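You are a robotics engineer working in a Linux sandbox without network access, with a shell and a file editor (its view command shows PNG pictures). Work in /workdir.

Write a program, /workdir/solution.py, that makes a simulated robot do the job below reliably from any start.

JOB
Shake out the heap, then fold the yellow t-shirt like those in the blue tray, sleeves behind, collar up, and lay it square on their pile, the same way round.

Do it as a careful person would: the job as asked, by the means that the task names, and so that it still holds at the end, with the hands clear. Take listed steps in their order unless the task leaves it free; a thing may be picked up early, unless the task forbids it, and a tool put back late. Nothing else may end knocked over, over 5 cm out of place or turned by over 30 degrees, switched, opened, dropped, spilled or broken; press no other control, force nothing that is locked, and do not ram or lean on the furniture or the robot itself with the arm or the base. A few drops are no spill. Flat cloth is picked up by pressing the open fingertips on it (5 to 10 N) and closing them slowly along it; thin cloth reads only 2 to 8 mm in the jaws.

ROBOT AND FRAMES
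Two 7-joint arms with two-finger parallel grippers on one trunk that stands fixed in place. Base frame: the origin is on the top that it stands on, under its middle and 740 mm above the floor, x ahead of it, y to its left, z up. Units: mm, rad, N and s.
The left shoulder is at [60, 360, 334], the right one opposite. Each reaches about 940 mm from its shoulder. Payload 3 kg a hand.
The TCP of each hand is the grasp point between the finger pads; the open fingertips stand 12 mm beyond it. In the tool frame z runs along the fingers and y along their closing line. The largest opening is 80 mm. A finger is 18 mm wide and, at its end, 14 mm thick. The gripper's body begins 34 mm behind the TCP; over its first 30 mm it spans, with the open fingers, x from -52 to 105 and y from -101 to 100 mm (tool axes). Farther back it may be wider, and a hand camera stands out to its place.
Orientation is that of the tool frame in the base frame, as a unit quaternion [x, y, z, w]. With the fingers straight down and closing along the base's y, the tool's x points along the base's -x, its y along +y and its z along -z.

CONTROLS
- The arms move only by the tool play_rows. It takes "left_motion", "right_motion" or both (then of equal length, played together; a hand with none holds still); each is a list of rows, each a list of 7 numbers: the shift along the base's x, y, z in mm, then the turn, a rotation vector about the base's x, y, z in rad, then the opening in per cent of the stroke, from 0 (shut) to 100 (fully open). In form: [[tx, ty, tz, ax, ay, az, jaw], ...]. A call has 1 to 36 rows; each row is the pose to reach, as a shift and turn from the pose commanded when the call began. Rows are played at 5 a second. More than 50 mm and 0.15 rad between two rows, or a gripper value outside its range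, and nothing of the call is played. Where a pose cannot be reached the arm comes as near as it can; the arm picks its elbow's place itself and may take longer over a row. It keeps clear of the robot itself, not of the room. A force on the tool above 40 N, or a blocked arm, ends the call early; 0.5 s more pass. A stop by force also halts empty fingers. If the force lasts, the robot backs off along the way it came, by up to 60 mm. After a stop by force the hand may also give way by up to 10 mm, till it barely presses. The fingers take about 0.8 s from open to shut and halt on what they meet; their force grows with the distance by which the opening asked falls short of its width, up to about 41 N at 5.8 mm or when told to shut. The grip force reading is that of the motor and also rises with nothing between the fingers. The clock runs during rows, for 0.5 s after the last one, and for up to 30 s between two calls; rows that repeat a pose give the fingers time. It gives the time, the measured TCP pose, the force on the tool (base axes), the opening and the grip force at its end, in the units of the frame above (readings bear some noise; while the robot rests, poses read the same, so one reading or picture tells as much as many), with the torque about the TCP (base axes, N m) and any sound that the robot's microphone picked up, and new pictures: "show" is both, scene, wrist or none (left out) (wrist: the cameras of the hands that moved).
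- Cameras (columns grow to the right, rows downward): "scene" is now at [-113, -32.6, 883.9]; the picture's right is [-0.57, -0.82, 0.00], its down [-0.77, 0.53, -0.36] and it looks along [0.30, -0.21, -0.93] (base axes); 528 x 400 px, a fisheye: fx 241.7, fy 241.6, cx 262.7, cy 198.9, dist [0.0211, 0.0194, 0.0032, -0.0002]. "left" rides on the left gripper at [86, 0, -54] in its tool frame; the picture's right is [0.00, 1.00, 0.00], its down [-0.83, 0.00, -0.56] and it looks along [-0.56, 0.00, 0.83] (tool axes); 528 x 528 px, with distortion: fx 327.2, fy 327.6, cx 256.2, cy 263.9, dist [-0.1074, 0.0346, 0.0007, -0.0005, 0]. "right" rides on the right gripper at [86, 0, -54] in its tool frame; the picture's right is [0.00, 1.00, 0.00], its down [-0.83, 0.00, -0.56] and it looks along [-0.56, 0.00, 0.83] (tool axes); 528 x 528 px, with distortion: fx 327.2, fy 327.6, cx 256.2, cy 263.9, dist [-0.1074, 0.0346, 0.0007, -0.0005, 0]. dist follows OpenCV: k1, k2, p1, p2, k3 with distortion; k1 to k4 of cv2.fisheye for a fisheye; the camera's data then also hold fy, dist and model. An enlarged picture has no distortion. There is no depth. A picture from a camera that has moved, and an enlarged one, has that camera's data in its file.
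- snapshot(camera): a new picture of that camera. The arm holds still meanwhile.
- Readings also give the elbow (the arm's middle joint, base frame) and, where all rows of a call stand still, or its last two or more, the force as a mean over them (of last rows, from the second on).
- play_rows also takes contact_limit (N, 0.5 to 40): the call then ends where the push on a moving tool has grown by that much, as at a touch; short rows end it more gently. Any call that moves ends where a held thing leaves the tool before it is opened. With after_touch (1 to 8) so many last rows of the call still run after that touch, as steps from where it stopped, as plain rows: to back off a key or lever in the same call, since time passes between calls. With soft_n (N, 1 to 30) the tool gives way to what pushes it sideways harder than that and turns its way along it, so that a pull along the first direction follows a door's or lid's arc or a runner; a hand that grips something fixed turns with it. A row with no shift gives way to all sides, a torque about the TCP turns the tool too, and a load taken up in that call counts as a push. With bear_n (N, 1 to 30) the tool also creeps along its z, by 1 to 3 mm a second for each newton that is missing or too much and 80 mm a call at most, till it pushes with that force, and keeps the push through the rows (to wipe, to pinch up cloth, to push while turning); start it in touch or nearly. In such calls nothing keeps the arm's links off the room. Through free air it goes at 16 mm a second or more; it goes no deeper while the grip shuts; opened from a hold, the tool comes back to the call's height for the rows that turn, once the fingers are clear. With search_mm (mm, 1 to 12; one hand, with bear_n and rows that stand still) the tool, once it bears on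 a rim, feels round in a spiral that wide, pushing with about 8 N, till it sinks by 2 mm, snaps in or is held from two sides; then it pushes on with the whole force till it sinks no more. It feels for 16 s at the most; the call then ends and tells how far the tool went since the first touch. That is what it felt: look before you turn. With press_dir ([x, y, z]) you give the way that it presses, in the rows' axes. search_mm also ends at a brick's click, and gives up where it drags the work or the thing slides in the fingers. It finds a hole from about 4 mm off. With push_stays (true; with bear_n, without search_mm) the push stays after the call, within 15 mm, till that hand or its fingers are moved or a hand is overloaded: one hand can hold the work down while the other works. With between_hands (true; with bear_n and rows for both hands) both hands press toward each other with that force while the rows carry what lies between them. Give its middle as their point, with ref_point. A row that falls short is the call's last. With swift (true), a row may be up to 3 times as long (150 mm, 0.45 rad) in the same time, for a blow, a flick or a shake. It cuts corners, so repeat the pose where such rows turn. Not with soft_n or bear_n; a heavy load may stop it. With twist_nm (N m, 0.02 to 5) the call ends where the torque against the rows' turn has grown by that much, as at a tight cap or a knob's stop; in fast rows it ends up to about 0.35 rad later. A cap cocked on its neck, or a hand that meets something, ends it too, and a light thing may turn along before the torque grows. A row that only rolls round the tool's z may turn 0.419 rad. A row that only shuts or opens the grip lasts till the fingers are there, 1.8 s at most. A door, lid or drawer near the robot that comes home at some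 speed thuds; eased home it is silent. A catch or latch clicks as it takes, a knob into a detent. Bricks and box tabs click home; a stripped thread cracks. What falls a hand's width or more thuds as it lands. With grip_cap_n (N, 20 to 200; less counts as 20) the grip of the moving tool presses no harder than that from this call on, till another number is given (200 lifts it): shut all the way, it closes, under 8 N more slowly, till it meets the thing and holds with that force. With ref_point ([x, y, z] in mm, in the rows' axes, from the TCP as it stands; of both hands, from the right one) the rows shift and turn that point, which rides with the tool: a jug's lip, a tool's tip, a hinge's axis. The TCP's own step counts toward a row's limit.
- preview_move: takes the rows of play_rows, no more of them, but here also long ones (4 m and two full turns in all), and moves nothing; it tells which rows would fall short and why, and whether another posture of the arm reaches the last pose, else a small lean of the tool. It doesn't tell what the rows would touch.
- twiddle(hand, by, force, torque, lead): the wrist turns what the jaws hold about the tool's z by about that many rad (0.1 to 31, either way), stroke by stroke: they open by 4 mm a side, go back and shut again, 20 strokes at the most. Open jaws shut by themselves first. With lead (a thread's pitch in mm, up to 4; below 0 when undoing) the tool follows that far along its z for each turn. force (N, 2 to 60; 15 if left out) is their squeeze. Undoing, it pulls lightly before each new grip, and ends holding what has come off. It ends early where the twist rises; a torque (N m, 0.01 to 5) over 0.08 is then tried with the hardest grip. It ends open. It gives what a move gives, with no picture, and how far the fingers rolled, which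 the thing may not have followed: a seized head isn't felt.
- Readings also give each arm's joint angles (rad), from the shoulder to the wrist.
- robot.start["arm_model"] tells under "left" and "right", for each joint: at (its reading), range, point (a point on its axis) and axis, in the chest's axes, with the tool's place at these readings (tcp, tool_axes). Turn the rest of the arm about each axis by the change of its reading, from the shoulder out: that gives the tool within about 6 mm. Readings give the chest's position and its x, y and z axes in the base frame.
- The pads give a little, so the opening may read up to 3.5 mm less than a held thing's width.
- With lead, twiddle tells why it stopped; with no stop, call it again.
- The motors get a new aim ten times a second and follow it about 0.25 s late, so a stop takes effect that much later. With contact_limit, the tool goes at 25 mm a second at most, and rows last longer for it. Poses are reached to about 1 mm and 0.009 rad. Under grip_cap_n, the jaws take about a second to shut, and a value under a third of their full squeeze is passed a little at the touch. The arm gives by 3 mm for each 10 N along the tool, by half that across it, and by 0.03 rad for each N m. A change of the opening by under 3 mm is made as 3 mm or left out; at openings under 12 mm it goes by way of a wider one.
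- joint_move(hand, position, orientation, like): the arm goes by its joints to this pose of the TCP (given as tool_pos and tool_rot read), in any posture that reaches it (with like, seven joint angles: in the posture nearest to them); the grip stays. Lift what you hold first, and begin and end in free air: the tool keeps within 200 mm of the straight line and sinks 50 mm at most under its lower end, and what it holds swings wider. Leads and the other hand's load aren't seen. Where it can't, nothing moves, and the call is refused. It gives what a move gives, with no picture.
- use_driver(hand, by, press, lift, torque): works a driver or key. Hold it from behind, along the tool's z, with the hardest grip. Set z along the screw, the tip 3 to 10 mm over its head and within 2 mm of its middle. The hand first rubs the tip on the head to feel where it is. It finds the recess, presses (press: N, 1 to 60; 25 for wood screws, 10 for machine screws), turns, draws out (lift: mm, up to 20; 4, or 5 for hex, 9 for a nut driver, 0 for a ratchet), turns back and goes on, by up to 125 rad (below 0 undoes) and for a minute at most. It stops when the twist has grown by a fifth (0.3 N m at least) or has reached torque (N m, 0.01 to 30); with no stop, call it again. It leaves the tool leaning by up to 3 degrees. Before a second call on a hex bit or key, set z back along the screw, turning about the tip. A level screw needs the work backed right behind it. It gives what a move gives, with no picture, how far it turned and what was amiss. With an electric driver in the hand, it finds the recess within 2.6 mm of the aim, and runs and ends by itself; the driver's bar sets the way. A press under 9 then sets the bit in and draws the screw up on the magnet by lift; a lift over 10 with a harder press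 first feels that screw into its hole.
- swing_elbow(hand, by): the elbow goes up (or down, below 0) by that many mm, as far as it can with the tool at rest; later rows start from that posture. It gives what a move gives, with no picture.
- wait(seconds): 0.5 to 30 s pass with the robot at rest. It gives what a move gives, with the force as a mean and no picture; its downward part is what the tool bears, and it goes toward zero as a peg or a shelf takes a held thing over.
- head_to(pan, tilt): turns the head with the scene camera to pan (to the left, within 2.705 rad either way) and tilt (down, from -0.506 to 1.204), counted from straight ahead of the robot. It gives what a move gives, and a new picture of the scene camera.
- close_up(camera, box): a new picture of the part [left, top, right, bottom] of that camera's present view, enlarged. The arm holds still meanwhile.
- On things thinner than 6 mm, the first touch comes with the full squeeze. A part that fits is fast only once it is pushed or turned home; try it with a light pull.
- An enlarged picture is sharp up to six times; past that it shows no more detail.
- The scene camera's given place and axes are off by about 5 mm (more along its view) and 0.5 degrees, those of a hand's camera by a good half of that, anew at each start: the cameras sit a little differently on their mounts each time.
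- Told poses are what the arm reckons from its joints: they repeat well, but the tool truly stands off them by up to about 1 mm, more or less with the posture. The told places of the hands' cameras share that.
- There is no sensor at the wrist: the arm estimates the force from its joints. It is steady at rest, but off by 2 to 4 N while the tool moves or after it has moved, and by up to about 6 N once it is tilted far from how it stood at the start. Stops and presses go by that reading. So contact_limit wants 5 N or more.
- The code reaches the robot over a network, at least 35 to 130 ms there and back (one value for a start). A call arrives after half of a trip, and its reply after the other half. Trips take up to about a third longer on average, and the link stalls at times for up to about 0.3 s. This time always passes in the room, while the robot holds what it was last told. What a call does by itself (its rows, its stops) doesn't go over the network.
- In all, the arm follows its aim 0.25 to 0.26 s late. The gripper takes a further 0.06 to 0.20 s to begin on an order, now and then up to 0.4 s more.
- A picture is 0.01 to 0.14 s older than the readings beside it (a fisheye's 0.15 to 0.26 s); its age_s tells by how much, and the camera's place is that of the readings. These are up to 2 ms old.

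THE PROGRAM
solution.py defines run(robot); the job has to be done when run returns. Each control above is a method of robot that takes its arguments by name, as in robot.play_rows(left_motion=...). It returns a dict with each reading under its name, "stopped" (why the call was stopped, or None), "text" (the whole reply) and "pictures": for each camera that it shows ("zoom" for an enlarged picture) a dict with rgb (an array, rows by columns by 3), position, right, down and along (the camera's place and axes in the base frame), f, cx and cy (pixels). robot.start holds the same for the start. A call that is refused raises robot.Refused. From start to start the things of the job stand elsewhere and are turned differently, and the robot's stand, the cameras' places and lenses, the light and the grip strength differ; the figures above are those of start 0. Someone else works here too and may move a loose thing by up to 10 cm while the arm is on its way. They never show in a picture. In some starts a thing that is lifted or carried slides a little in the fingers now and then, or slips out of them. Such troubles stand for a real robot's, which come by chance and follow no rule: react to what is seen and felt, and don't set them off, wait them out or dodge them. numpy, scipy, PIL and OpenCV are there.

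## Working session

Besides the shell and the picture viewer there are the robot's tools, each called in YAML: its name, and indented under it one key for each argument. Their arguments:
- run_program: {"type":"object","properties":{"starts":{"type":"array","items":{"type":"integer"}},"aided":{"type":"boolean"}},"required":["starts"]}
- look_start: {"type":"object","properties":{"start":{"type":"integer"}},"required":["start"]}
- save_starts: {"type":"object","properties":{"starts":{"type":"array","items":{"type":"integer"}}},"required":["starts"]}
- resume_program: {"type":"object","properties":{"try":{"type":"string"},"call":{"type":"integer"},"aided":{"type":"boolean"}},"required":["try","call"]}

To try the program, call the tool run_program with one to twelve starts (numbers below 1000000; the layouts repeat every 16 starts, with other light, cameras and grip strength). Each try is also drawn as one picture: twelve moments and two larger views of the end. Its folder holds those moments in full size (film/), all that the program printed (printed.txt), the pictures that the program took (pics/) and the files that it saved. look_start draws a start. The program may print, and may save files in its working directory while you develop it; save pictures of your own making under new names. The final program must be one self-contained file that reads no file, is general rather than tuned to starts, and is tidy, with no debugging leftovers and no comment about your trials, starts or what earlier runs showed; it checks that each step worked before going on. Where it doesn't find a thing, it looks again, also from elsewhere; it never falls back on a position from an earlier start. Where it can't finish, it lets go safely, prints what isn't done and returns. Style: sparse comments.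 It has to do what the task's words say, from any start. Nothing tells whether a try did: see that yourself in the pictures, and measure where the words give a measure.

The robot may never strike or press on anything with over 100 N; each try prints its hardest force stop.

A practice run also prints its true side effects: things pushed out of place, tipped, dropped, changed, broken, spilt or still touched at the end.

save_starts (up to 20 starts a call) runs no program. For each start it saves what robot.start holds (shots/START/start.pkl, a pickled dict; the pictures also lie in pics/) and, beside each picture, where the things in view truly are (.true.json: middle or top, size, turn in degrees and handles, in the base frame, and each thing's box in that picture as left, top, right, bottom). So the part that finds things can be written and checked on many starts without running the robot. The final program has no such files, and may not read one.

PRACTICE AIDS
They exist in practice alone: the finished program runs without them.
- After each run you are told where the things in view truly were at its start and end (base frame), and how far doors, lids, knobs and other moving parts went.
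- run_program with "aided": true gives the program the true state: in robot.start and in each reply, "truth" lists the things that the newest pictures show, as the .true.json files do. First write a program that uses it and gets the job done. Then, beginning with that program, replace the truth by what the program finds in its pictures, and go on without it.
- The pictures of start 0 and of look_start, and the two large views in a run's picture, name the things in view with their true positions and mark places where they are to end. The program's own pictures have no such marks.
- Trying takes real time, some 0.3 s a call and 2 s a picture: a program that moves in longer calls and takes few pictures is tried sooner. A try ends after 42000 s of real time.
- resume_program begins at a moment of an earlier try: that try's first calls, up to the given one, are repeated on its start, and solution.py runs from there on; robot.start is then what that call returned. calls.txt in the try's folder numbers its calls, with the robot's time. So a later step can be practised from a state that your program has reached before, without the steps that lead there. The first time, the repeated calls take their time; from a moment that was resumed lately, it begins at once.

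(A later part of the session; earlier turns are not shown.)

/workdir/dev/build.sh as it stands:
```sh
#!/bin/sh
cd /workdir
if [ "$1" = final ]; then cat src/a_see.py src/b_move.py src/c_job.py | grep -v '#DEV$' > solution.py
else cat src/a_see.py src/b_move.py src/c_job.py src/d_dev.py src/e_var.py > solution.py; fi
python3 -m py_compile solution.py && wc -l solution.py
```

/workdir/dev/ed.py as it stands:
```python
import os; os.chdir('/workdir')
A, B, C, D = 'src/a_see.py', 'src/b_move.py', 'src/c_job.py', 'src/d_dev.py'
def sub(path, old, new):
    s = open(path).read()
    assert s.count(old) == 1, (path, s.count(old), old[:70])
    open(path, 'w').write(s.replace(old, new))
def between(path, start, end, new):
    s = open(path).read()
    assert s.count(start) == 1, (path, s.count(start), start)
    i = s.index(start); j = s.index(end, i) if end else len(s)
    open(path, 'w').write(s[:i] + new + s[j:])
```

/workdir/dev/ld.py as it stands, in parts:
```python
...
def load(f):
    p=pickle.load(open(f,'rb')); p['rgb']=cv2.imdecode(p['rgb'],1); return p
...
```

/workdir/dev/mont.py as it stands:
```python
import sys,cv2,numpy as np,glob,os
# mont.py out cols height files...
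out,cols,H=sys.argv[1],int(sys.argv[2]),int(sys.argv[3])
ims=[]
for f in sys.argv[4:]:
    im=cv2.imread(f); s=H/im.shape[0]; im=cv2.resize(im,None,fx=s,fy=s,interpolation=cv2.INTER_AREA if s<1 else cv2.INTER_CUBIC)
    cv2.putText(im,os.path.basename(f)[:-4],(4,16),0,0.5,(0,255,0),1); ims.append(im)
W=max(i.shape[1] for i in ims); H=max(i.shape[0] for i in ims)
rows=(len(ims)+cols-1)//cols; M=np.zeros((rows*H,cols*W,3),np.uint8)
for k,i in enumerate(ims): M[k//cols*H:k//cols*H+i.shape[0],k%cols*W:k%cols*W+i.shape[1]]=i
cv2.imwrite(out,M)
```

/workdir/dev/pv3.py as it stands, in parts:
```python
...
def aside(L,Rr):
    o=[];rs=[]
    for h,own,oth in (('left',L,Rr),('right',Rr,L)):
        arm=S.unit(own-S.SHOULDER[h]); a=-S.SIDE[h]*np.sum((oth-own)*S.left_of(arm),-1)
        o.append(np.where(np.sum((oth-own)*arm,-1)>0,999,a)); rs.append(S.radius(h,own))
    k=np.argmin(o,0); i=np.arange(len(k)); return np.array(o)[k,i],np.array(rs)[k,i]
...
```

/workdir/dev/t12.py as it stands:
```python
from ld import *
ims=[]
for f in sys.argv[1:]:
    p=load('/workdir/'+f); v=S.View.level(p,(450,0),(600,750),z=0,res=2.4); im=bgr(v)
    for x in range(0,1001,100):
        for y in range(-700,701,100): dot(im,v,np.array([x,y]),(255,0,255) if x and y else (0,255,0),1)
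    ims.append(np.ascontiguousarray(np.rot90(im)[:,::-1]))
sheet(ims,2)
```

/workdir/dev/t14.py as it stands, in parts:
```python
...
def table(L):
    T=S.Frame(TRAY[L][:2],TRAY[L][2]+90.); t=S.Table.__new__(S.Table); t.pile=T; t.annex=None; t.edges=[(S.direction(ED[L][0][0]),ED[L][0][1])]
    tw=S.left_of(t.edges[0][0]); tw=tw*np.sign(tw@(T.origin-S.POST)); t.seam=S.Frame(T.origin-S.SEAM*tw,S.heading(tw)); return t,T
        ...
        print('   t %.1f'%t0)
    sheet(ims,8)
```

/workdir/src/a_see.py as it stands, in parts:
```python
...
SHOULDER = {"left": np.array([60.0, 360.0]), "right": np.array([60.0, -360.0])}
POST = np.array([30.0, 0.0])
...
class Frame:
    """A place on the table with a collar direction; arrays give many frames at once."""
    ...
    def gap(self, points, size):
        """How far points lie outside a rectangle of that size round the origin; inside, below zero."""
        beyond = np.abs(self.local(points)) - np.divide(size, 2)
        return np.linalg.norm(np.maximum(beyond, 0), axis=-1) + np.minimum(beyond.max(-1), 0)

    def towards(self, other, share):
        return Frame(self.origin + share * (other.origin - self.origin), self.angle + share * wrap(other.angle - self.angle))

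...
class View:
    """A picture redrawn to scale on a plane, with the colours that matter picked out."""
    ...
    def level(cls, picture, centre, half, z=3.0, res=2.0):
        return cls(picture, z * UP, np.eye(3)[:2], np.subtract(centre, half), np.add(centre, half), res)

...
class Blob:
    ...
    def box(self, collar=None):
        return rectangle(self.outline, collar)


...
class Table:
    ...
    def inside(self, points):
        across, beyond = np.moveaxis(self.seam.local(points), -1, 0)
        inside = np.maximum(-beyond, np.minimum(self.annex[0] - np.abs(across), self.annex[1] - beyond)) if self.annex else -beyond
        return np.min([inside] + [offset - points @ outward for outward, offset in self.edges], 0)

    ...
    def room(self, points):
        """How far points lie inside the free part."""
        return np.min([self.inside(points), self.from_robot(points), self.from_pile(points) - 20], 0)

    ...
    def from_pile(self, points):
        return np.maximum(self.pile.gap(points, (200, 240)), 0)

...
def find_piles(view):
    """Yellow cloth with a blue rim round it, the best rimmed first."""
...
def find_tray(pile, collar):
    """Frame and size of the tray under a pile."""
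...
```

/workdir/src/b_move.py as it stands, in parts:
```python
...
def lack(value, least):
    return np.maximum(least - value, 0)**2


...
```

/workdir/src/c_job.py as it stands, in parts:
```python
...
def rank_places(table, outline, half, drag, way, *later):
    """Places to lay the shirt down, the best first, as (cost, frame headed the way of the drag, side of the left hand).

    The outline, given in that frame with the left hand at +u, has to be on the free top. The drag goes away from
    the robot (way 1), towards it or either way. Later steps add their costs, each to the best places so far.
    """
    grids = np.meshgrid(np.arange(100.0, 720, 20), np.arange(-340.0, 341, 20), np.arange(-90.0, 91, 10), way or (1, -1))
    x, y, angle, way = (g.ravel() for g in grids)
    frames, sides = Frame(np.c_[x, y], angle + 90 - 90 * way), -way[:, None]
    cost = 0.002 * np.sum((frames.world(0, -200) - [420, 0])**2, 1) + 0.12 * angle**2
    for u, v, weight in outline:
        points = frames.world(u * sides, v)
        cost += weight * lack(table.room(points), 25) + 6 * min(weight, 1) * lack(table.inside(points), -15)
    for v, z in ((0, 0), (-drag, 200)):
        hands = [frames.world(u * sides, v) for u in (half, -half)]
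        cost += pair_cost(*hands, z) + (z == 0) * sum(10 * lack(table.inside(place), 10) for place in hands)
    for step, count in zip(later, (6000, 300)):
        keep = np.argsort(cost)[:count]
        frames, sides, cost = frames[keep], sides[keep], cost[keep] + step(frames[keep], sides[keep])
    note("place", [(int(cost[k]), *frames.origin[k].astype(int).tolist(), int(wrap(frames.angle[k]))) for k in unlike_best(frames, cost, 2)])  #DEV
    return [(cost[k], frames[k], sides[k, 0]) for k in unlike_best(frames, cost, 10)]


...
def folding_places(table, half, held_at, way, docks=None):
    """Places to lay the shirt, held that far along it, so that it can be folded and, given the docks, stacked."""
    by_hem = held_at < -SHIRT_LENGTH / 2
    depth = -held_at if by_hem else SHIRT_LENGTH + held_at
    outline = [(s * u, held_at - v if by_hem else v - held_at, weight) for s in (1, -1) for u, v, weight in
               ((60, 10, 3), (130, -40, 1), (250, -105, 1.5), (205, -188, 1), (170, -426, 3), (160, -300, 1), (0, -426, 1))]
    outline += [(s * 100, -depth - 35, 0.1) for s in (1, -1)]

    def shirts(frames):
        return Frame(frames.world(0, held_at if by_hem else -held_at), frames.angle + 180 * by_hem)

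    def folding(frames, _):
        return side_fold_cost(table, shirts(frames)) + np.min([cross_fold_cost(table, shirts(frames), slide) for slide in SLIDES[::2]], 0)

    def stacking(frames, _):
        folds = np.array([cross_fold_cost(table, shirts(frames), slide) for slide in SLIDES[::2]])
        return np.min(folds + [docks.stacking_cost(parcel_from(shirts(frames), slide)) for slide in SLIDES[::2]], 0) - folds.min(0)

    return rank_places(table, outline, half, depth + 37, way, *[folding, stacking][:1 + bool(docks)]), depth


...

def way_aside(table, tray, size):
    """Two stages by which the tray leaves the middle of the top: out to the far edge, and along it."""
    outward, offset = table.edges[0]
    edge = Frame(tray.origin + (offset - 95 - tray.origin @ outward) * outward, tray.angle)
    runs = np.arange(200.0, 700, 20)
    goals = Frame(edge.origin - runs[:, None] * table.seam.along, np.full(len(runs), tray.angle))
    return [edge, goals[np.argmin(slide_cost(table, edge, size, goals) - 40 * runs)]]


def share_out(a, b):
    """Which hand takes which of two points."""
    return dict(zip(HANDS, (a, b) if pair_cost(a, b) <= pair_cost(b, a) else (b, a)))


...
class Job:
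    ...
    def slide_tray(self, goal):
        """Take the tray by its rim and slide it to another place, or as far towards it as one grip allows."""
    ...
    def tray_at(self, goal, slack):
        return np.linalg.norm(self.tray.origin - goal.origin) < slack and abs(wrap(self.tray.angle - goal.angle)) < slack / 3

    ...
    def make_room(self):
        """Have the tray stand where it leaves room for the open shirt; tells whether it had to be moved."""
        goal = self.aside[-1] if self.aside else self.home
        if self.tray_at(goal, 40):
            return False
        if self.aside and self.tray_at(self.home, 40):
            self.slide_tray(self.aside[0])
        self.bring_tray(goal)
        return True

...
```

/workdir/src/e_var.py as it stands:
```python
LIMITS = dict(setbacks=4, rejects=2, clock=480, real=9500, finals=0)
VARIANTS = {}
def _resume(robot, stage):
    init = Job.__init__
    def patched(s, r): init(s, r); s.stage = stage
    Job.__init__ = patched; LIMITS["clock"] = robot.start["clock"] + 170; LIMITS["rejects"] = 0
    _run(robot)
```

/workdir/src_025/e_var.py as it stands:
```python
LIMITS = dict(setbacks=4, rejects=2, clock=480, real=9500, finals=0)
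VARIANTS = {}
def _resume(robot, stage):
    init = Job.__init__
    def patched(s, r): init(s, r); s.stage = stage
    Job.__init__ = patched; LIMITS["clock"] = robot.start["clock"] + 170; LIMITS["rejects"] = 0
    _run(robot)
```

```bash
cd /workdir/dev && python3 t12.py runs/021_start48/k007_scene.pkl runs/021_start63/k007_scene.pkl
```

```text
(no output)
```

View /workdir/view/m.png

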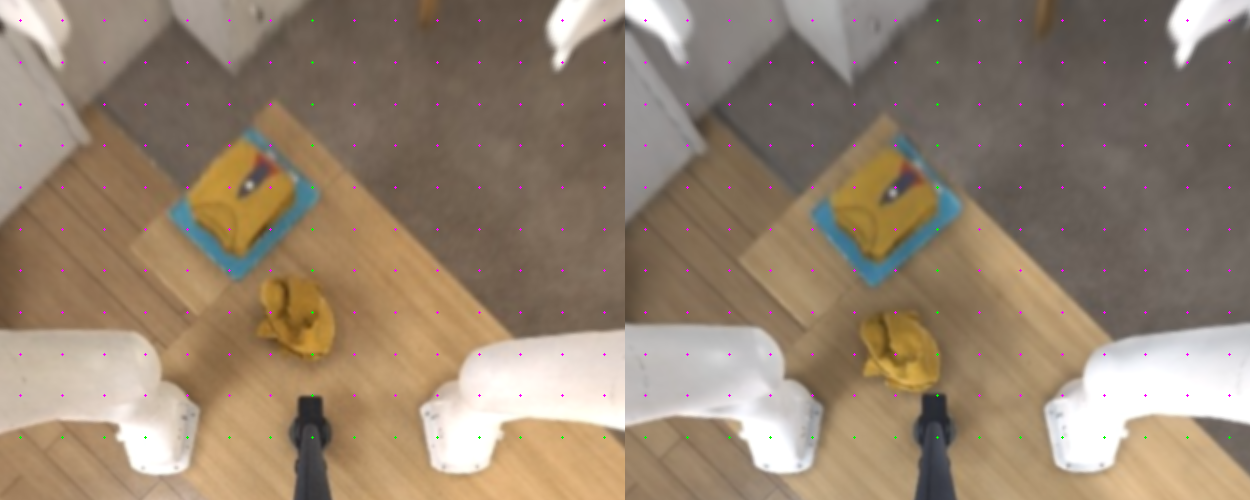

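```bash
cd /workdir && python3 - <<'EOF'
import sys; sys.path.insert(0,'/workdir/dev')
from ed import *
between(C,"def way_aside(","def share_out(",'''def way_aside(table, tray, size):
    """Stages by which the tray leaves the middle of the top: out to the far edge, and along it up to the robot's foot."""
    outward, offset = table.edges[0]
    edge = Frame(tray.origin + (offset - 90 - tray.origin @ outward) * outward, tray.angle)
    stops = Frame(edge.origin - np.arange(0.0, 600, 5)[:, None] * table.seam.along, np.full(120, tray.angle))
    clear = np.min([stops.gap(foot, size) for foot in (POST, *SHOULDER.values())], 0) > 125
    goal = stops[np.cumprod(clear).sum() - 1]
    return [edge, edge.towards(goal, 0.65), goal]


''')
sub(C,"""        if self.aside and self.tray_at(self.home, 40):
            self.slide_tray(self.aside[0])
""","""        for stage in self.aside[:-1] if self.tray_at(self.home, 40) else ():
            self.slide_tray(stage)
""")
sub(A,"return np.maximum(self.pile.gap(points, (200, 240)), 0)","return self.pile.gap(points, (200, 240))")
sub(C,"""        cost += weight * lack(table.room(points), 25) + 6 * min(weight, 1) * lack(table.inside(points), -15)
""","""        clash = np.minimum(table.inside(points) + 15, table.from_pile(points) - 25)
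        cost += weight * lack(table.room(points), 25) + 6 * min(weight, 1) * lack(clash, 0)
""")
sub(C,"((60, 10, 3), (130, -40, 1), (250, -105, 1.5), (205, -188, 1), (170, -426, 3), (160, -300, 1), (0, -426, 1))]",
"""((60, 10, 3), (130, -40, 0.7), (195, -68, 0.5), (250, -105, 1.3), (205, -188, 1), (160, -250, 0.4),
                (160, -310, 0.4), (160, -370, 0.4), (170, -426, 2.8), (85, -426, 0.5), (0, -426, 0.5))]""")
EOF
dev/build.sh; cd dev; sed -i 's/sheet(ims,8)/sheet([cv2.resize(i,None,fx=1.6,fy=1.6) for i in ims],4) if sys.argv[1:] else sheet(ims,8)/' t14.py; python3 t14.py 0 15 4 2 | cut -c1-200
```

```text
1819 solution.py
L 0 nostack [93949, 79409] times 0.6 0.1 [array([550., 160.]), array([654.,  53.]), array([ 319., -270.])]
L0 w1 cost 22243 [ 440. -130.] -90 side 1544 cross 4656 slide 0 dock 4948 (1875) at [ 440. -130.] 92 park 6569 [590. 140.] 135 1.6
L0 w-1 cost 16857 [306. 225.] 140 side 315 cross 5098 slide 0 dock 75860 (1875) at [ 440. -130.] 92 park 6618 [530. 170.] -40 1.6
   t 1.6
L 15 nostack [173565, 156871] times 0.6 0.1 [array([531., 117.]), array([589.,  57.]), array([ 280., -242.])]
L15 w1 cost 51752 [535. 261.] 60 side 3119 cross 19630 slide 0 dock 98886 (97608) at [ 280. -242.] 132 park 12919 [500. 200.] 150 1.7
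L15 w-1 cost 39633 [219. -15.] -150 side 10142 cross 9552 slide 0 dock 40251 (2325) at [ 440. -100.] 72 park 10930 [500. 200.] -45 1.6
   t 1.6
L 4 nostack [26159, 21445] times 0.6 0.1 [array([ 406., -439.])]
L4 w1 cost 35565 [432. 229.] 80 side 2621 cross 3338 slide 60 dock 30925 (29752) at [ 406. -439.] 44 park 12666 [440. 140.] -55 1.6
L4 w-1 cost 30887 [266. 145.] 140 side 2477 cross 7307 slide 0 dock 30481 (29752) at [ 406. -439.] 44 park 12062 [440. 110.] 20 1.6
   t 1.6
L 2 nostack [30684, 28111] times 0.6 0.1 [array([747., 453.])]
L2 w1 cost 39910 [492. -29.] -80 side 6764 cross 1327 slide 120 dock 41062 (1243) at [650. 230.] 137 park 6413 [440.  80.] 115 1.6
L2 w-1 cost 38012 [219.   5.] -150 side 11078 cross 4733 slide 0 dock 144798 (4279) at [590. 170.] -13 park 8492 [410.  50.] 75 1.6
   t 1.6
```

View /workdir/view/m.png

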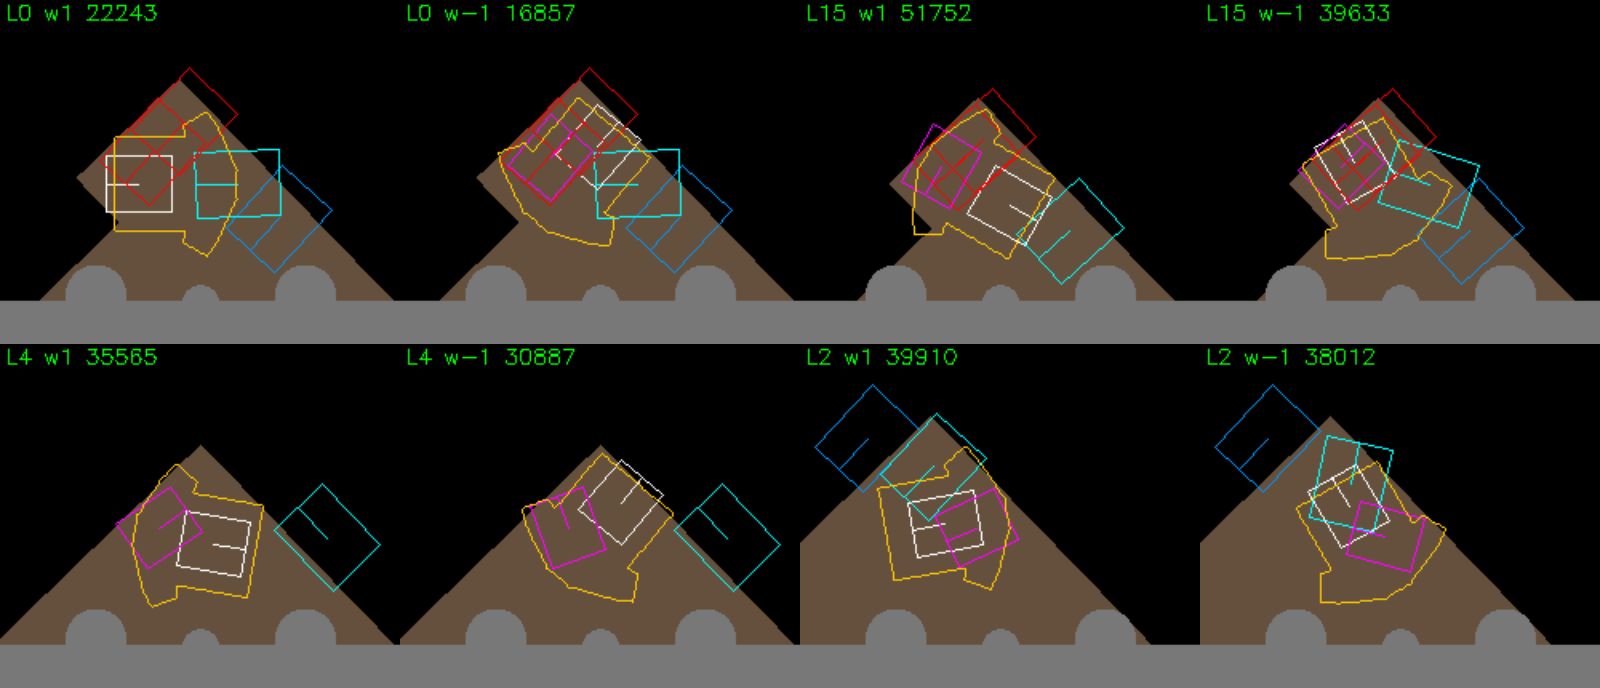

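```bash
cd /workdir && cat > dev/t15.py <<'EOF'
from ld import *
n=0;bad=0
for f in sorted(glob.glob('/workdir/runs/025_start*/k*_pile.pkl')):
    p=load(f); al=np.array(p['along']); c=np.array(p['position']); c=(c-al*c[2]/al[2])[:2]
    piles=S.find_piles(S.View.level(p,c,(400,400),34,1.5)); n+=1
    if not piles: print(f[14:],'none'); continue
    b=piles[0]; fr,sz=b.box()
    try: tr,ts=S.find_tray(b,fr.angle)
    except S.Setback: ts=np.zeros(2)
    if np.abs(sz-[189,229]).max()>24 or np.abs(ts-[229,289]).max()>12: print(f[14:],sz.round(),ts.round(),b.whole,len(piles))
print(n)
EOF
cd dev && python3 t15.py; cd ..; for s in 15 0; do python3 dev/mock.py $s -1 2>&1 | grep -v "   IK" | cut -c1-520 | tail -4; done
```

```text
025_start65/k143_pile.pkl [227. 239.] [232. 293.] True 2
025_start65/k152_pile.pkl [226. 239.] [232. 292.] True 2
025_start65/k154_pile.pkl [226. 240.] [232. 293.] True 2
025_start65/k156_pile.pkl [231. 252.] [232. 292.] True 2
025_start67/k283_pile.pkl [237. 245.] [226. 286.] True 3
025_start67/k285_pile.pkl [234. 248.] [227. 286.] True 3
025_start67/k294_pile.pkl [236. 247.] [227. 286.] True 3
025_start67/k296_pile.pkl [233. 248.] [228. 286.] True 3
025_start67/k298_pile.pkl [237. 245.] [227. 286.] True 3
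025_start67/k300_pile.pkl [233. 248.] [227. 286.] True 3
025_start67/k302_pile.pkl [231. 247.] [227. 286.] True 3
025_start72/k174_pile.pkl [214. 238.] [228. 287.] True 1
025_start72/k184_pile.pkl [215. 238.] [228. 287.] True 2
025_start72/k186_pile.pkl [216. 238.] [229. 287.] True 1
025_start77/k185_pile.pkl [219. 232.] [225. 287.] True 1
025_start78/k148_pile.pkl [215. 235.] [230. 291.] True 1
92
stacked [-1.  1.] 0
== 15 -1 t=262 ['ASIDE [array([615.,  26.]), array([ 407., -161.]), array([ 295., -262.])]', 'set NONE of 0', 'laid shoulders', 'laid hem', 'move park [470. 200.] 170', 'move slide [ 470. -100.] 132', 'move lay [ 470. -100.] 132', 'FINAL beyond [[-4.0, -10.0], [-6.0, -9.0]] off [-1. -3.] skew 1 hull 4545.0 3524.0', 'END']
stacked [-1.  0.] 0
== 0 -1 t=255 ['ASIDE [array([636.,  85.]), array([ 429., -145.]), array([ 318., -268.])]', 'set NONE of 0', 'laid shoulders', 'laid hem', 'move park [590. 140.] 140', 'move slide [ 440. -100.] 122', 'move lay [ 439. -100.] 122', 'FINAL beyond [[-4.0, -9.0], [-6.0, -10.0]] off [-1. -4.] skew 0 hull 4542.75 3480.0', 'END']
```

```bash
cd /workdir && cp -r src src_027 && dev/build.sh
```

```text
1819 solution.py
```

run_program:
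  starts: [76,79,80,81,82,83,84,85,87,88,89,91]
  aided: true

```text
start 76: the program ran to its end; ended at 308 s after 213 calls; force stops 0; side effects: none; picture: runs/027_start76/film.png
truly, at the start (base frame, mm): yellow t-shirt middle [362.0, -110.0, 31.0], its own corners (two of the hem, then the upper outer ends) [[405.0, -104.0, 2.0], [358.0, -141.0, 1.0], [327.0, -196.0, 1.0], [367.0, -50.0, 1.0]], the middle of its top edge [312.0, -141.0, 22.0], 20% lying open; folded yellow t-shirt middle [354.0, -483.0, 35.0], turned -43.0 degrees; folded yellow t-shirt middle [358.0, -473.0, 14.0], turned -46.0 degrees; shirt tray middle [349.0, -482.0, 6.0], turned -45.0 degrees
truly, at the end (base frame, mm): yellow t-shirt middle [367.0, -490.0, 59.0], its own corners (two of the hem, then the upper outer ends) [[400.0, -412.0, 61.0], [439.0, -448.0, 55.0], [436.0, -542.0, 53.0], [406.0, -460.0, 50.0]], the middle of its top edge [457.0, -417.0, 46.0], 27% lying open; folded yellow t-shirt middle [367.0, -488.0, 35.0], turned -45.0 degrees; folded yellow t-shirt middle [372.0, -479.0, 14.0], turned -48.0 degrees; shirt tray middle [359.0, -485.0, 6.0], turned -45.0 degrees

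start 79: the program ran to its end; ended at 472 s after 314 calls; force stops 0; side effects: shirt tray was pushed out of place; shirt is still touched; picture: runs/027_start79/film.png
truly, at the start (base frame, mm): yellow t-shirt middle [189.0, 78.0, 31.0], its own corners (two of the hem, then the upper outer ends) [[179.0, 120.0, 2.0], [220.0, 78.0, 1.0], [278.0, 53.0, 1.0], [129.0, 77.0, 1.0]], the middle of its top edge [224.0, 32.0, 22.0], 20% lying open; folded yellow t-shirt middle [531.0, 117.0, 35.0], turned 42.0 degrees; folded yellow t-shirt middle [524.0, 124.0, 14.0], turned 39.0 degrees; shirt tray middle [529.0, 111.0, 6.0], turned 41.0 degrees
truly, at the end (base frame, mm): yellow t-shirt middle [538.0, -9.0, 302.0], its own corners (two of the hem, then the upper outer ends) [[543.0, 161.0, 492.0], [554.0, -148.0, 460.0], [553.0, -177.0, 181.0], [507.0, 151.0, 153.0]], the middle of its top edge [538.0, -16.0, 109.0], 12% lying open
quit

start 80: the program ran to its end; ended at 455 s after 305 calls; force stops 0; side effects: shirt tray was pushed out of place; shirt is still touched; picture: runs/027_start80/film.png
truly, at the start (base frame, mm): yellow t-shirt middle [271.0, 30.0, 31.0], its own corners (two of the hem, then the upper outer ends) [[269.0, 74.0, 2.0], [302.0, 24.0, 1.0], [354.0, -11.0, 1.0], [212.0, 40.0, 1.0]], the middle of its top edge [297.0, -21.0, 22.0], 20% lying open; folded yellow t-shirt middle [550.0, 160.0, 35.0], turned 47.0 degrees; folded yellow t-shirt middle [539.0, 163.0, 14.0], turned 45.0 degrees; shirt tray middle [549.0, 154.0, 6.0], turned 46.0 degrees
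truly, at the end (base frame, mm): yellow t-shirt middle [478.0, 68.0, 10.0], its own corners (two of the hem, then the upper outer ends) [[654.0, -7.0, 6.0], [587.0, -80.0, 17.0], [368.0, 99.0, 1.0], [463.0, 233.0, 7.0]], the middle of its top edge [319.0, 99.0, 1.0], 60% lying open; folded yellow t-shirt middle [333.0, -284.0, 35.0], turned 47.0 degrees; shirt tray middle [332.0, -289.0, 6.0], turned 45.0 degrees; folded yellow t-shirt middle [323.0, -280.0, 14.0], turned 44.0 degrees
quit

start 81: the program ran to its end; ended at 410 s after 271 calls; force stops 0; side effects: none; picture: runs/027_start81/film.png
truly, at the start (base frame, mm): yellow t-shirt middle [397.0, -196.0, 31.0], its own corners (two of the hem, then the upper outer ends) [[435.0, -176.0, 2.0], [404.0, -226.0, 1.0], [393.0, -288.0, 1.0], [381.0, -138.0, 1.0]], the middle of its top edge [361.0, -241.0, 22.0], 20% lying open; folded yellow t-shirt middle [479.0, -511.0, 35.0], turned -43.0 degrees; folded yellow t-shirt middle [483.0, -500.0, 14.0], turned -45.0 degrees; shirt tray middle [474.0, -510.0, 6.0], turned -44.0 degrees
truly, at the end (base frame, mm): yellow t-shirt middle [423.0, -26.0, 35.0], its own corners (two of the hem, then the upper outer ends) [[453.0, -26.0, 2.0], [370.0, 22.0, 8.0], [434.0, -29.0, 29.0], [461.0, -96.0, 1.0]], the middle of its top edge [341.0, -25.0, 9.0], 18% lying open; folded yellow t-shirt middle [479.0, -511.0, 35.0], turned -43.0 degrees; folded yellow t-shirt middle [483.0, -500.0, 14.0], turned -45.0 degrees; shirt tray middle [474.0, -510.0, 6.0], turned -44.0 degrees
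Trying again: a pose was out of reach
Trying again: a pose was out of reach
quit

start 82: the program ran to its end; ended at 445 s after 301 calls; force stops 0; side effects: shirt is still touched; picture: runs/027_start82/film.png
truly, at the start (base frame, mm): yellow t-shirt middle [454.0, 375.0, 31.0], its own corners (two of the hem, then the upper outer ends) [[444.0, 417.0, 2.0], [485.0, 374.0, 1.0], [542.0, 348.0, 1.0], [394.0, 374.0, 1.0]], the middle of its top edge [488.0, 328.0, 22.0], 20% lying open
truly, at the end (base frame, mm): yellow t-shirt middle [424.0, 131.0, 8.0], its own corners (two of the hem, then the upper outer ends) [[560.0, 307.0, 14.0], [610.0, 262.0, 19.0], [367.0, 36.0, 9.0], [333.0, 45.0, 15.0]], the middle of its top edge [291.0, -3.0, 4.0], 50% lying open
Trying again: a pose was out of reach
quit

start 83: the program ran to its end; ended at 341 s after 240 calls; force stops 1, the hardest at 40 N; side effects: none; picture: runs/027_start83/film.png
truly, at the start (base frame, mm): yellow t-shirt middle [345.0, -93.0, 31.0], its own corners (two of the hem, then the upper outer ends) [[388.0, -84.0, 2.0], [344.0, -124.0, 1.0], [316.0, -181.0, 1.0], [346.0, -33.0, 1.0]], the middle of its top edge [298.0, -127.0, 22.0], 20% lying open; folded yellow t-shirt middle [410.0, -444.0, 35.0], turned -44.0 degrees; folded yellow t-shirt middle [414.0, -434.0, 14.0], turned -46.0 degrees; shirt tray middle [405.0, -443.0, 6.0], turned -45.0 degrees
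truly, at the end (base frame, mm): yellow t-shirt middle [395.0, -447.0, 60.0], its own corners (two of the hem, then the upper outer ends) [[423.0, -377.0, 59.0], [455.0, -415.0, 55.0], [426.0, -435.0, 51.0], [424.0, -416.0, 51.0]], the middle of its top edge [471.0, -360.0, 47.0], 27% lying open; folded yellow t-shirt middle [408.0, -443.0, 35.0], turned -44.0 degrees; folded yellow t-shirt middle [412.0, -433.0, 14.0], turned -46.0 degrees; shirt tray middle [403.0, -441.0, 6.0], turned -45.0 degrees

start 84: the program ran to its end; ended at 365 s after 234 calls; force stops 1, the hardest at 40 N; side effects: none; picture: runs/027_start84/film.png
truly, at the start (base frame, mm): yellow t-shirt middle [334.0, -119.0, 31.0], its own corners (two of the hem, then the upper outer ends) [[376.0, -107.0, 2.0], [334.0, -150.0, 1.0], [310.0, -208.0, 1.0], [332.0, -58.0, 1.0]], the middle of its top edge [289.0, -155.0, 22.0], 20% lying open; folded yellow t-shirt middle [406.0, -439.0, 35.0], turned -46.0 degrees; folded yellow t-shirt middle [412.0, -430.0, 14.0], turned -48.0 degrees; shirt tray middle [401.0, -437.0, 6.0], turned -47.0 degrees
truly, at the end (base frame, mm): yellow t-shirt middle [406.0, -443.0, 60.0], its own corners (two of the hem, then the upper outer ends) [[459.0, -364.0, 60.0], [483.0, -399.0, 53.0], [415.0, -405.0, 51.0], [427.0, -435.0, 59.0]], the middle of its top edge [486.0, -369.0, 47.0], 25% lying open; folded yellow t-shirt middle [409.0, -439.0, 35.0], turned -46.0 degrees; folded yellow t-shirt middle [415.0, -430.0, 14.0], turned -48.0 degrees; shirt tray middle [404.0, -438.0, 6.0], turned -47.0 degrees

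start 85: the program ran to its end; ended at 253 s after 174 calls; force stops 1, the hardest at 40 N; side effects: none; picture: runs/027_start85/film.png
truly, at the start (base frame, mm): yellow t-shirt middle [490.0, 325.0, 31.0], its own corners (two of the hem, then the upper outer ends) [[498.0, 368.0, 2.0], [518.0, 311.0, 1.0], [559.0, 264.0, 1.0], [435.0, 349.0, 1.0]], the middle of its top edge [503.0, 268.0, 22.0], 20% lying open; folded yellow t-shirt middle [805.0, 392.0, 35.0], turned 46.0 degrees
truly, at the end (base frame, mm): yellow t-shirt middle [792.0, 392.0, 58.0], its own corners (two of the hem, then the upper outer ends) [[694.0, 432.0, 55.0], [774.0, 495.0, 61.0], [780.0, 395.0, 50.0], [744.0, 368.0, 60.0]], the middle of its top edge [705.0, 457.0, 48.0], 28% lying open; folded yellow t-shirt middle [805.0, 395.0, 35.0], turned 47.0 degrees

start 87: the program ran to its end; ended at 358 s after 228 calls; force stops 0; side effects: none; picture: runs/027_start87/film.png
truly, at the start (base frame, mm): yellow t-shirt middle [322.0, 470.0, 31.0], its own corners (two of the hem, then the upper outer ends) [[293.0, 503.0, 2.0], [350.0, 484.0, 1.0], [413.0, 488.0, 1.0], [269.0, 442.0, 1.0]], the middle of its top edge [375.0, 446.0, 22.0], 20% lying open; folded yellow t-shirt middle [489.0, 753.0, 35.0], turned 91.0 degrees; folded yellow t-shirt middle [479.0, 749.0, 14.0], turned 88.0 degrees; shirt tray middle [492.0, 748.0, 6.0], turned 90.0 degrees
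truly, at the end (base frame, mm): yellow t-shirt middle [498.0, 752.0, 61.0], its own corners (two of the hem, then the upper outer ends) [[406.0, 724.0, 55.0], [442.0, 785.0, 55.0], [503.0, 793.0, 56.0], [477.0, 776.0, 73.0]], the middle of its top edge [390.0, 744.0, 49.0], 25% lying open

start 88: the program ran to its end; ended at 294 s after 202 calls; force stops 0; side effects: none; picture: runs/027_start88/film.png
truly, at the start (base frame, mm): yellow t-shirt middle [330.0, -91.0, 31.0], its own corners (two of the hem, then the upper outer ends) [[373.0, -86.0, 2.0], [326.0, -122.0, 1.0], [294.0, -176.0, 1.0], [336.0, -31.0, 1.0]], the middle of its top edge [280.0, -121.0, 22.0], 20% lying open; folded yellow t-shirt middle [420.0, -425.0, 35.0], turned -41.0 degrees; folded yellow t-shirt middle [424.0, -411.0, 14.0], turned -44.0 degrees; shirt tray middle [414.0, -424.0, 6.0], turned -42.0 degrees
truly, at the end (base frame, mm): yellow t-shirt middle [420.0, -423.0, 59.0], its own corners (two of the hem, then the upper outer ends) [[461.0, -346.0, 57.0], [502.0, -393.0, 53.0], [464.0, -369.0, 70.0], [409.0, -378.0, 61.0]], the middle of its top edge [498.0, -344.0, 47.0], 27% lying open; folded yellow t-shirt middle [427.0, -426.0, 35.0], turned -42.0 degrees; folded yellow t-shirt middle [431.0, -414.0, 14.0], turned -44.0 degrees; shirt tray middle [422.0, -424.0, 6.0], turned -43.0 degrees

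start 89: the program ran to its end; ended at 279 s after 192 calls; force stops 0; side effects: none; picture: runs/027_start89/film.png
truly, at the start (base frame, mm): yellow t-shirt middle [519.0, 374.0, 31.0], its own corners (two of the hem, then the upper outer ends) [[520.0, 418.0, 2.0], [548.0, 365.0, 1.0], [597.0, 325.0, 1.0], [460.0, 390.0, 1.0]], the middle of its top edge [540.0, 320.0, 22.0], 20% lying open
truly, at the end (base frame, mm): yellow t-shirt middle [831.0, 421.0, 59.0], its own corners (two of the hem, then the upper outer ends) [[773.0, 469.0, 72.0], [788.0, 531.0, 57.0], [848.0, 440.0, 51.0], [814.0, 464.0, 51.0]], the middle of its top edge [758.0, 499.0, 55.0], 27% lying open
quit

start 91: the program ran to its end; ended at 274 s after 197 calls; force stops 0; side effects: none; picture: runs/027_start91/film.png
truly, at the start (base frame, mm): yellow t-shirt middle [345.0, -105.0, 31.0], its own corners (two of the hem, then the upper outer ends) [[389.0, -104.0, 2.0], [338.0, -135.0, 1.0], [301.0, -186.0, 1.0], [357.0, -46.0, 1.0]], the middle of its top edge [293.0, -129.0, 22.0], 20% lying open; folded yellow t-shirt middle [392.0, -452.0, 35.0], turned -44.0 degrees; folded yellow t-shirt middle [396.0, -442.0, 14.0], turned -46.0 degrees; shirt tray middle [387.0, -450.0, 6.0], turned -45.0 degrees
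truly, at the end (base frame, mm): yellow t-shirt middle [415.0, -433.0, 55.0], its own corners (two of the hem, then the upper outer ends) [[436.0, -295.0, 22.0], [556.0, -427.0, 12.0], [514.0, -426.0, 53.0], [407.0, -351.0, 66.0]], the middle of its top edge [460.0, -373.0, 56.0], 32% lying open; folded yellow t-shirt middle [390.0, -452.0, 35.0], turned -43.0 degrees; folded yellow t-shirt middle [394.0, -441.0, 14.0], turned -46.0 degrees; shirt tray middle [384.0, -450.0, 6.0], turned -45.0 degrees
Trying again: stopped in row 15 (left hand): the arm was blocked (arm near the other arm); the commanded pose is now the measured one
quit
```

```bash
cd /workdir && cat dev/l.sh dev/s.sh; for s in 76 83 84 85 87 88 89 91; do echo "== $s"; grep -h "FINAL\|final height\|square\|SETBACK\|REJ\|MISSED\|JUMP\|NONE of [1-9]\|NONE of\b.*[1-9]\| parcel \[\|laid\| move \|strip \[" runs/027_start$s/log.txt | cut -c1-190; done
```

```text
#!/bin/sh
for d in "$@"; do echo "== $d"; grep -v ' mv \| draw \| peek \| start \| pick 0\| top \| edges\| tip \|snag [lr][a-z]* 0.0\| rim 2\| place \| tray \[' /workdir/runs/$d/log.txt | sed 's/^\[\([0-9]*\) [0-9]*s\]/\1:/; s/ \[([0-9]*, -*[0-9]*, 35,.*//; s/ \[([0-9]*, -*[0-9]*, 14,.*//; s/(.err.*//;s/shirt area/A/; s/SETBACK/SB/; s/the force on the tool passed.*/FORCE/; s/TEXT play_rows None \([lr]\)[a-z]* hand out of reach, approached as far as the arm can: row [0-9]* /\1 /; s/TEXT preview_move None \([lr]\)[a-z]* hand would fall short: [^(]*/PV \1 /' | cut -c1-${W:-170} | tail -${N:-60} | tr '\n' '|' | tr -s ' '; echo; done
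#!/bin/sh
for d in "$@"; do echo "== $d"; grep -v ' mv \| draw \| peek \| tip \| start \|snag [lr][a-z]* 0.0\| gaps \| place \| TEXT play_rows stopped\|TEXT play_rows None [lr][a-z]* hand: *$' /workdir/runs/$d/log.txt | sed 's/shirt area/A/; s/SETBACK/SB/; s/the force on the tool passed.*/FORCE/; s/TEXT play_rows None \([lr]\)[a-z]* hand out of reach, approached as far as the arm can: row [0-9]* /\1 /; s/ match / m/; s/ short / sh/; s/ sleeves / sl/; s/^\[\([0-9]*\) [0-9]*s\]/\1:/; s/ True / T /; s/ False / F /' | tr -d "'" | cut -c1-${W:-130} | tr '\n' ' '; echo; done
== 76
[57 79s] laid side
[77 106s] laid shoulders
[98 132s] laid hem
[123 168s] strip [182. 441.] 0.91
[139 195s] parcel [193. 231.] 0.83 [ 11. -21.] at [544. 115.] 29 2516
[143 202s] move park [440. 140.] 14
[160 231s] parcel [185. 223.] 0.91 [ 11. -20.] at [444. 141.] 15 2716
[161 231s] move slide [ 440. -130.] 30
[175 249s] parcel [185. 223.] 0.91 [ 11. -21.] at [444. 142.] 16 2692
[178 255s] move lay [ 444. -121.] 30
[210 305s] final height 80.93063060630946 TRUE centre [ 1. -1.] corners [[-87, -97], [83, -98], [86, 106], [-94, 106]] neck [ 13. 114.] top 81.0 piles [(367, -488, 35, -45), (372, -479, 14, 
[210 305s] FINAL beyond [[-5.0, -11.0], [1.0, 10.0]] off [ 0. 10.] skew -2 hull 3357.0 2760.0
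[213 308s] square True
== 83
[64 82s] laid side
[84 108s] laid side
[104 134s] laid hem
[123 161s] laid shoulders
[151 201s] strip [178. 428.] 0.94
[166 228s] parcel [180. 218.] 0.87 [ -7. -15.] at [548. 116.] 31 2520
[170 234s] move park [470. 140.] -14
[187 262s] parcel [180. 219.] 0.92 [ -7. -17.] at [481. 139.] -13 2424
[188 262s] move slide [ 440. -160.] 30
[202 282s] parcel [180. 220.] 0.91 [ -7. -17.] at [481. 139.] -12 2428
[206 292s] move lay [ 439. -165.] 29
[237 338s] final height 76.53620517785195 TRUE centre [ -7. -12.] corners [[-94, -106], [76, -109], [70, 97], [-108, 89]] neck [-12. 103.] top 85.0 piles [(408, -443, 35, -44), (412, -433, 1
[237 338s] FINAL beyond [[11.0, 0.0], [-9.0, -1.0]] off [-5. -6.] skew -2 hull 3168.0 2108.0
[240 341s] square True
== 84
[67 94s] laid side
[89 125s] laid hem
[110 157s] laid shoulders
[136 196s] strip [168. 439.] 0.93
[153 226s] parcel [170. 208.] 0.93 [  8. -22.] at [512. 107.] 43 2960
[157 232s] move park [470. 110.] -2
[174 262s] parcel [172. 228.] 0.87 [  6. -24.] at [483. 104.] -5 3064
[175 262s] move slide [ 440. -160.] 28
[189 283s] parcel [172. 228.] 0.87 [  5. -25.] at [483. 104.] -5 3132
[200 312s] move lay [ 445. -158.] 28
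[231 362s] final height 74.55916928589657 TRUE centre [ 1. -5.] corners [[75, -107], [90, 106], [-87, 95], [-78, -92]] neck [  3. 104.] top 86.0 piles [(409, -439, 35, -46), (415, -430, 14, 
[231 362s] FINAL beyond [[-2.0, -4.0], [-0.0, 7.0]] off [2. 5.] skew -2 hull 3420.0 2868.0
[234 365s] square True
== 85
[57 80s] laid shoulders
[77 108s] laid hem
[109 162s] strip [199. 434.] 0.86
[121 181s] parcel [192. 215.] 0.89 [ -5. -25.] at [403.  58.] 174 2464
[122 181s] move slide [560. 320.] 150
[135 199s] parcel [192. 214.] 0.89 [ -6. -26.] at [403.  60.] 175 2464
[139 204s] move lay [553. 319.] 149
[170 249s] final height 69.88821831710807 TRUE centre [-11.   7.] corners [[-95, -89], [77, -91], [77, 116], [-103, 104]] neck [-23. 115.] top 81.0 piles [(805, 395, 35, 47), (794, 399, 14, 
[170 249s] FINAL beyond [[12.0, -10.0], [5.0, 12.0]] off [-7. 16.] skew -1 hull 3062.25 2596.0
[173 253s] square True
== 87
[56 82s] laid side
[74 106s] laid side
[97 147s] laid shoulders
[124 189s] strip [175. 437.] 0.92
[143 222s] parcel [179. 209.] 0.91 [  1. -13.] at [447.  66.] 96 2104
[144 222s] pick NONE of 1
[156 243s] move park [500. -10.] 111
[174 274s] parcel [181. 215.] 0.89 [  4. -16.] at [503.  13.] 107 2472
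[175 274s] move slide [560. 320.] 150
[190 297s] parcel [184. 219.] 0.9 [  2. -21.] at [501.  13.] 107 2400
[195 305s] move lay [559. 320.] 150
[225 353s] final height 84.94130465206672 TRUE centre [  4. -11.] corners [[72, -113], [96, 88], [-76, 101], [-92, -100]] neck [-1. 97.] top 92.0 piles [(487, 748, 35, 92), (477, 743, 14, 89
[225 353s] FINAL beyond [[-5.0, -1.0], [2.0, -5.0]] off [-3.  3.] skew 0 hull 3258.0 2780.0
[228 357s] square True
== 88
[58 81s] laid shoulders
[80 113s] laid hem
[108 155s] strip [179. 434.] 0.94
[115 164s] MISSED ['left']
[128 186s] parcel [177. 207.] 0.89 [ 11. -20.] at [529. 113.] 43 2308
[132 192s] move park [470. 170.] -47
[148 222s] parcel [186. 221.] 0.89 [  2. -18.] at [474. 150.] -49 2628
[149 222s] move slide [ 470. -130.] 17
[163 241s] parcel [185. 222.] 0.89 [  1. -19.] at [474. 149.] -48 2616
[167 247s] move lay [ 475. -126.] 17
[198 292s] final height 78.42093487412954 TRUE centre [-7. -2.] corners [[-96, -94], [72, -108], [97, 98], [-96, 99]] neck [ -2. 108.] top 84.0 piles [(427, -426, 35, -42), (431, -414, 14, -
[198 292s] FINAL beyond [[4.0, -6.0], [4.0, 5.0]] off [-3.  4.] skew -4 hull 3543.75 2720.0
[201 294s] square True
== 89
[57 78s] laid side
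[76 105s] laid hem
[106 149s] strip [184. 438.] 0.96
[120 169s] parcel [190. 204.] 0.93 [ -1. -37.] at [498. 199.] 90 1980
[124 175s] move park [440.  20.] 120
[140 204s] parcel [203. 212.] 0.88 [ -7. -37.] at [434.  31.] 121 2044
[141 204s] move slide [620. 230.] 131
[154 221s] parcel [202. 212.] 0.89 [ -8. -37.] at [435.  32.] 122 2036
[157 226s] move lay [621. 233.] 130
[189 275s] final height 59.63748323750594 TRUE centre [-1. -7.] corners [[86, -102], [92, 99], [-77, 103], [-101, -96]] neck [ -1. 100.] top 82.0 piles [(827, 427, 35, 43), (819, 433, 14, 41
[189 275s] FINAL beyond [[11.0, -7.0], [13.0, -3.0]] off [-1.  2.] skew -5 hull 2736.0 1968.0
[192 279s] square False
== 91
[58 82s] laid side
[76 105s] laid hem
[92 127s] JUMPED []
[107 146s] strip [188. 442.] 0.93
[114 158s] SETBACK stopped in row 15 (left hand): the arm was blocked (arm near the other arm); the commanded pose is now the measured one
[128 175s] parcel [194. 223.] 0.92 [ -5. -35.] at [375.  35.] -172 2836
[131 179s] move park [470. 170.] 158
[145 202s] parcel [204. 224.] 0.88 [  0. -31.] at [466. 173.] 155 2772
[146 202s] move slide [ 440. -130.] 120
[161 224s] parcel [204. 222.] 0.88 [ -1. -30.] at [467. 173.] 156 2736
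[164 228s] move lay [ 441. -131.] 120
[194 271s] final height 67.07840169619527 TRUE centre [ 5. 31.] corners [[97, -44], [104, 131], [-73, 154], [-72, -80]] neck [ -3. 106.] top 82.0 piles [(390, -452, 35, -43), (394, -441, 14,
[194 271s] FINAL beyond [[11.0, -10.0], [34.0, 26.0]] off [ 8. -1.] skew -1 hull 3048.75 2836.0
[197 274s] square False
```

```bash
cd /workdir && ls runs/027_start76/ | head -80 | tr '\n' ' '; python3 dev/mont.py view/m.png 4 380 $(for s in 76 83 84 85 87 88 89 91; do ls runs/027_start$s/d*_final.png | tail -2; done)
```

```text
calls.txt d01_state.png d02_hang.png d03_hang.png d04_held.png d05_state.png d06_edge.png d07_held.png d08_state.png d09_edge.png d10_face.png d11_held.png d12_state.png d13_edge.png d14_face.png d15_held.png d16_state.png d17_side.png d18_side.png d19_strip.png d20_parcel.png d21_carry.png d22_carry.png d23_parcel.png d24_tray.png d25_parcel.png d26_carry.png d27_carry.png d28_tray.png d29_final.png d30_final.png film film.png k004_pile.pkl k006_pile.pkl k008_scene.pkl k011_shirt.pkl k038_snag.pkl k039_snag.pkl k041_shirt.pkl k056_snag.pkl k057_snag.pkl k060_shirt.pkl k076_snag.pkl k077_snag.pkl k080_shirt.pkl k097_snag.pkl k098_snag.pkl k101_shirt.pkl k113_shirt.pkl k123_shirt.pkl k137_pile.pkl k139_shirt.pkl k157_pile.pkl k160_shirt.pkl k173_pile.pkl k175_shirt.pkl k194_pile.pkl k206_pile.pkl k208_pile.pkl k210_pile.pkl log.txt pics printed.txt solution.py 
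```

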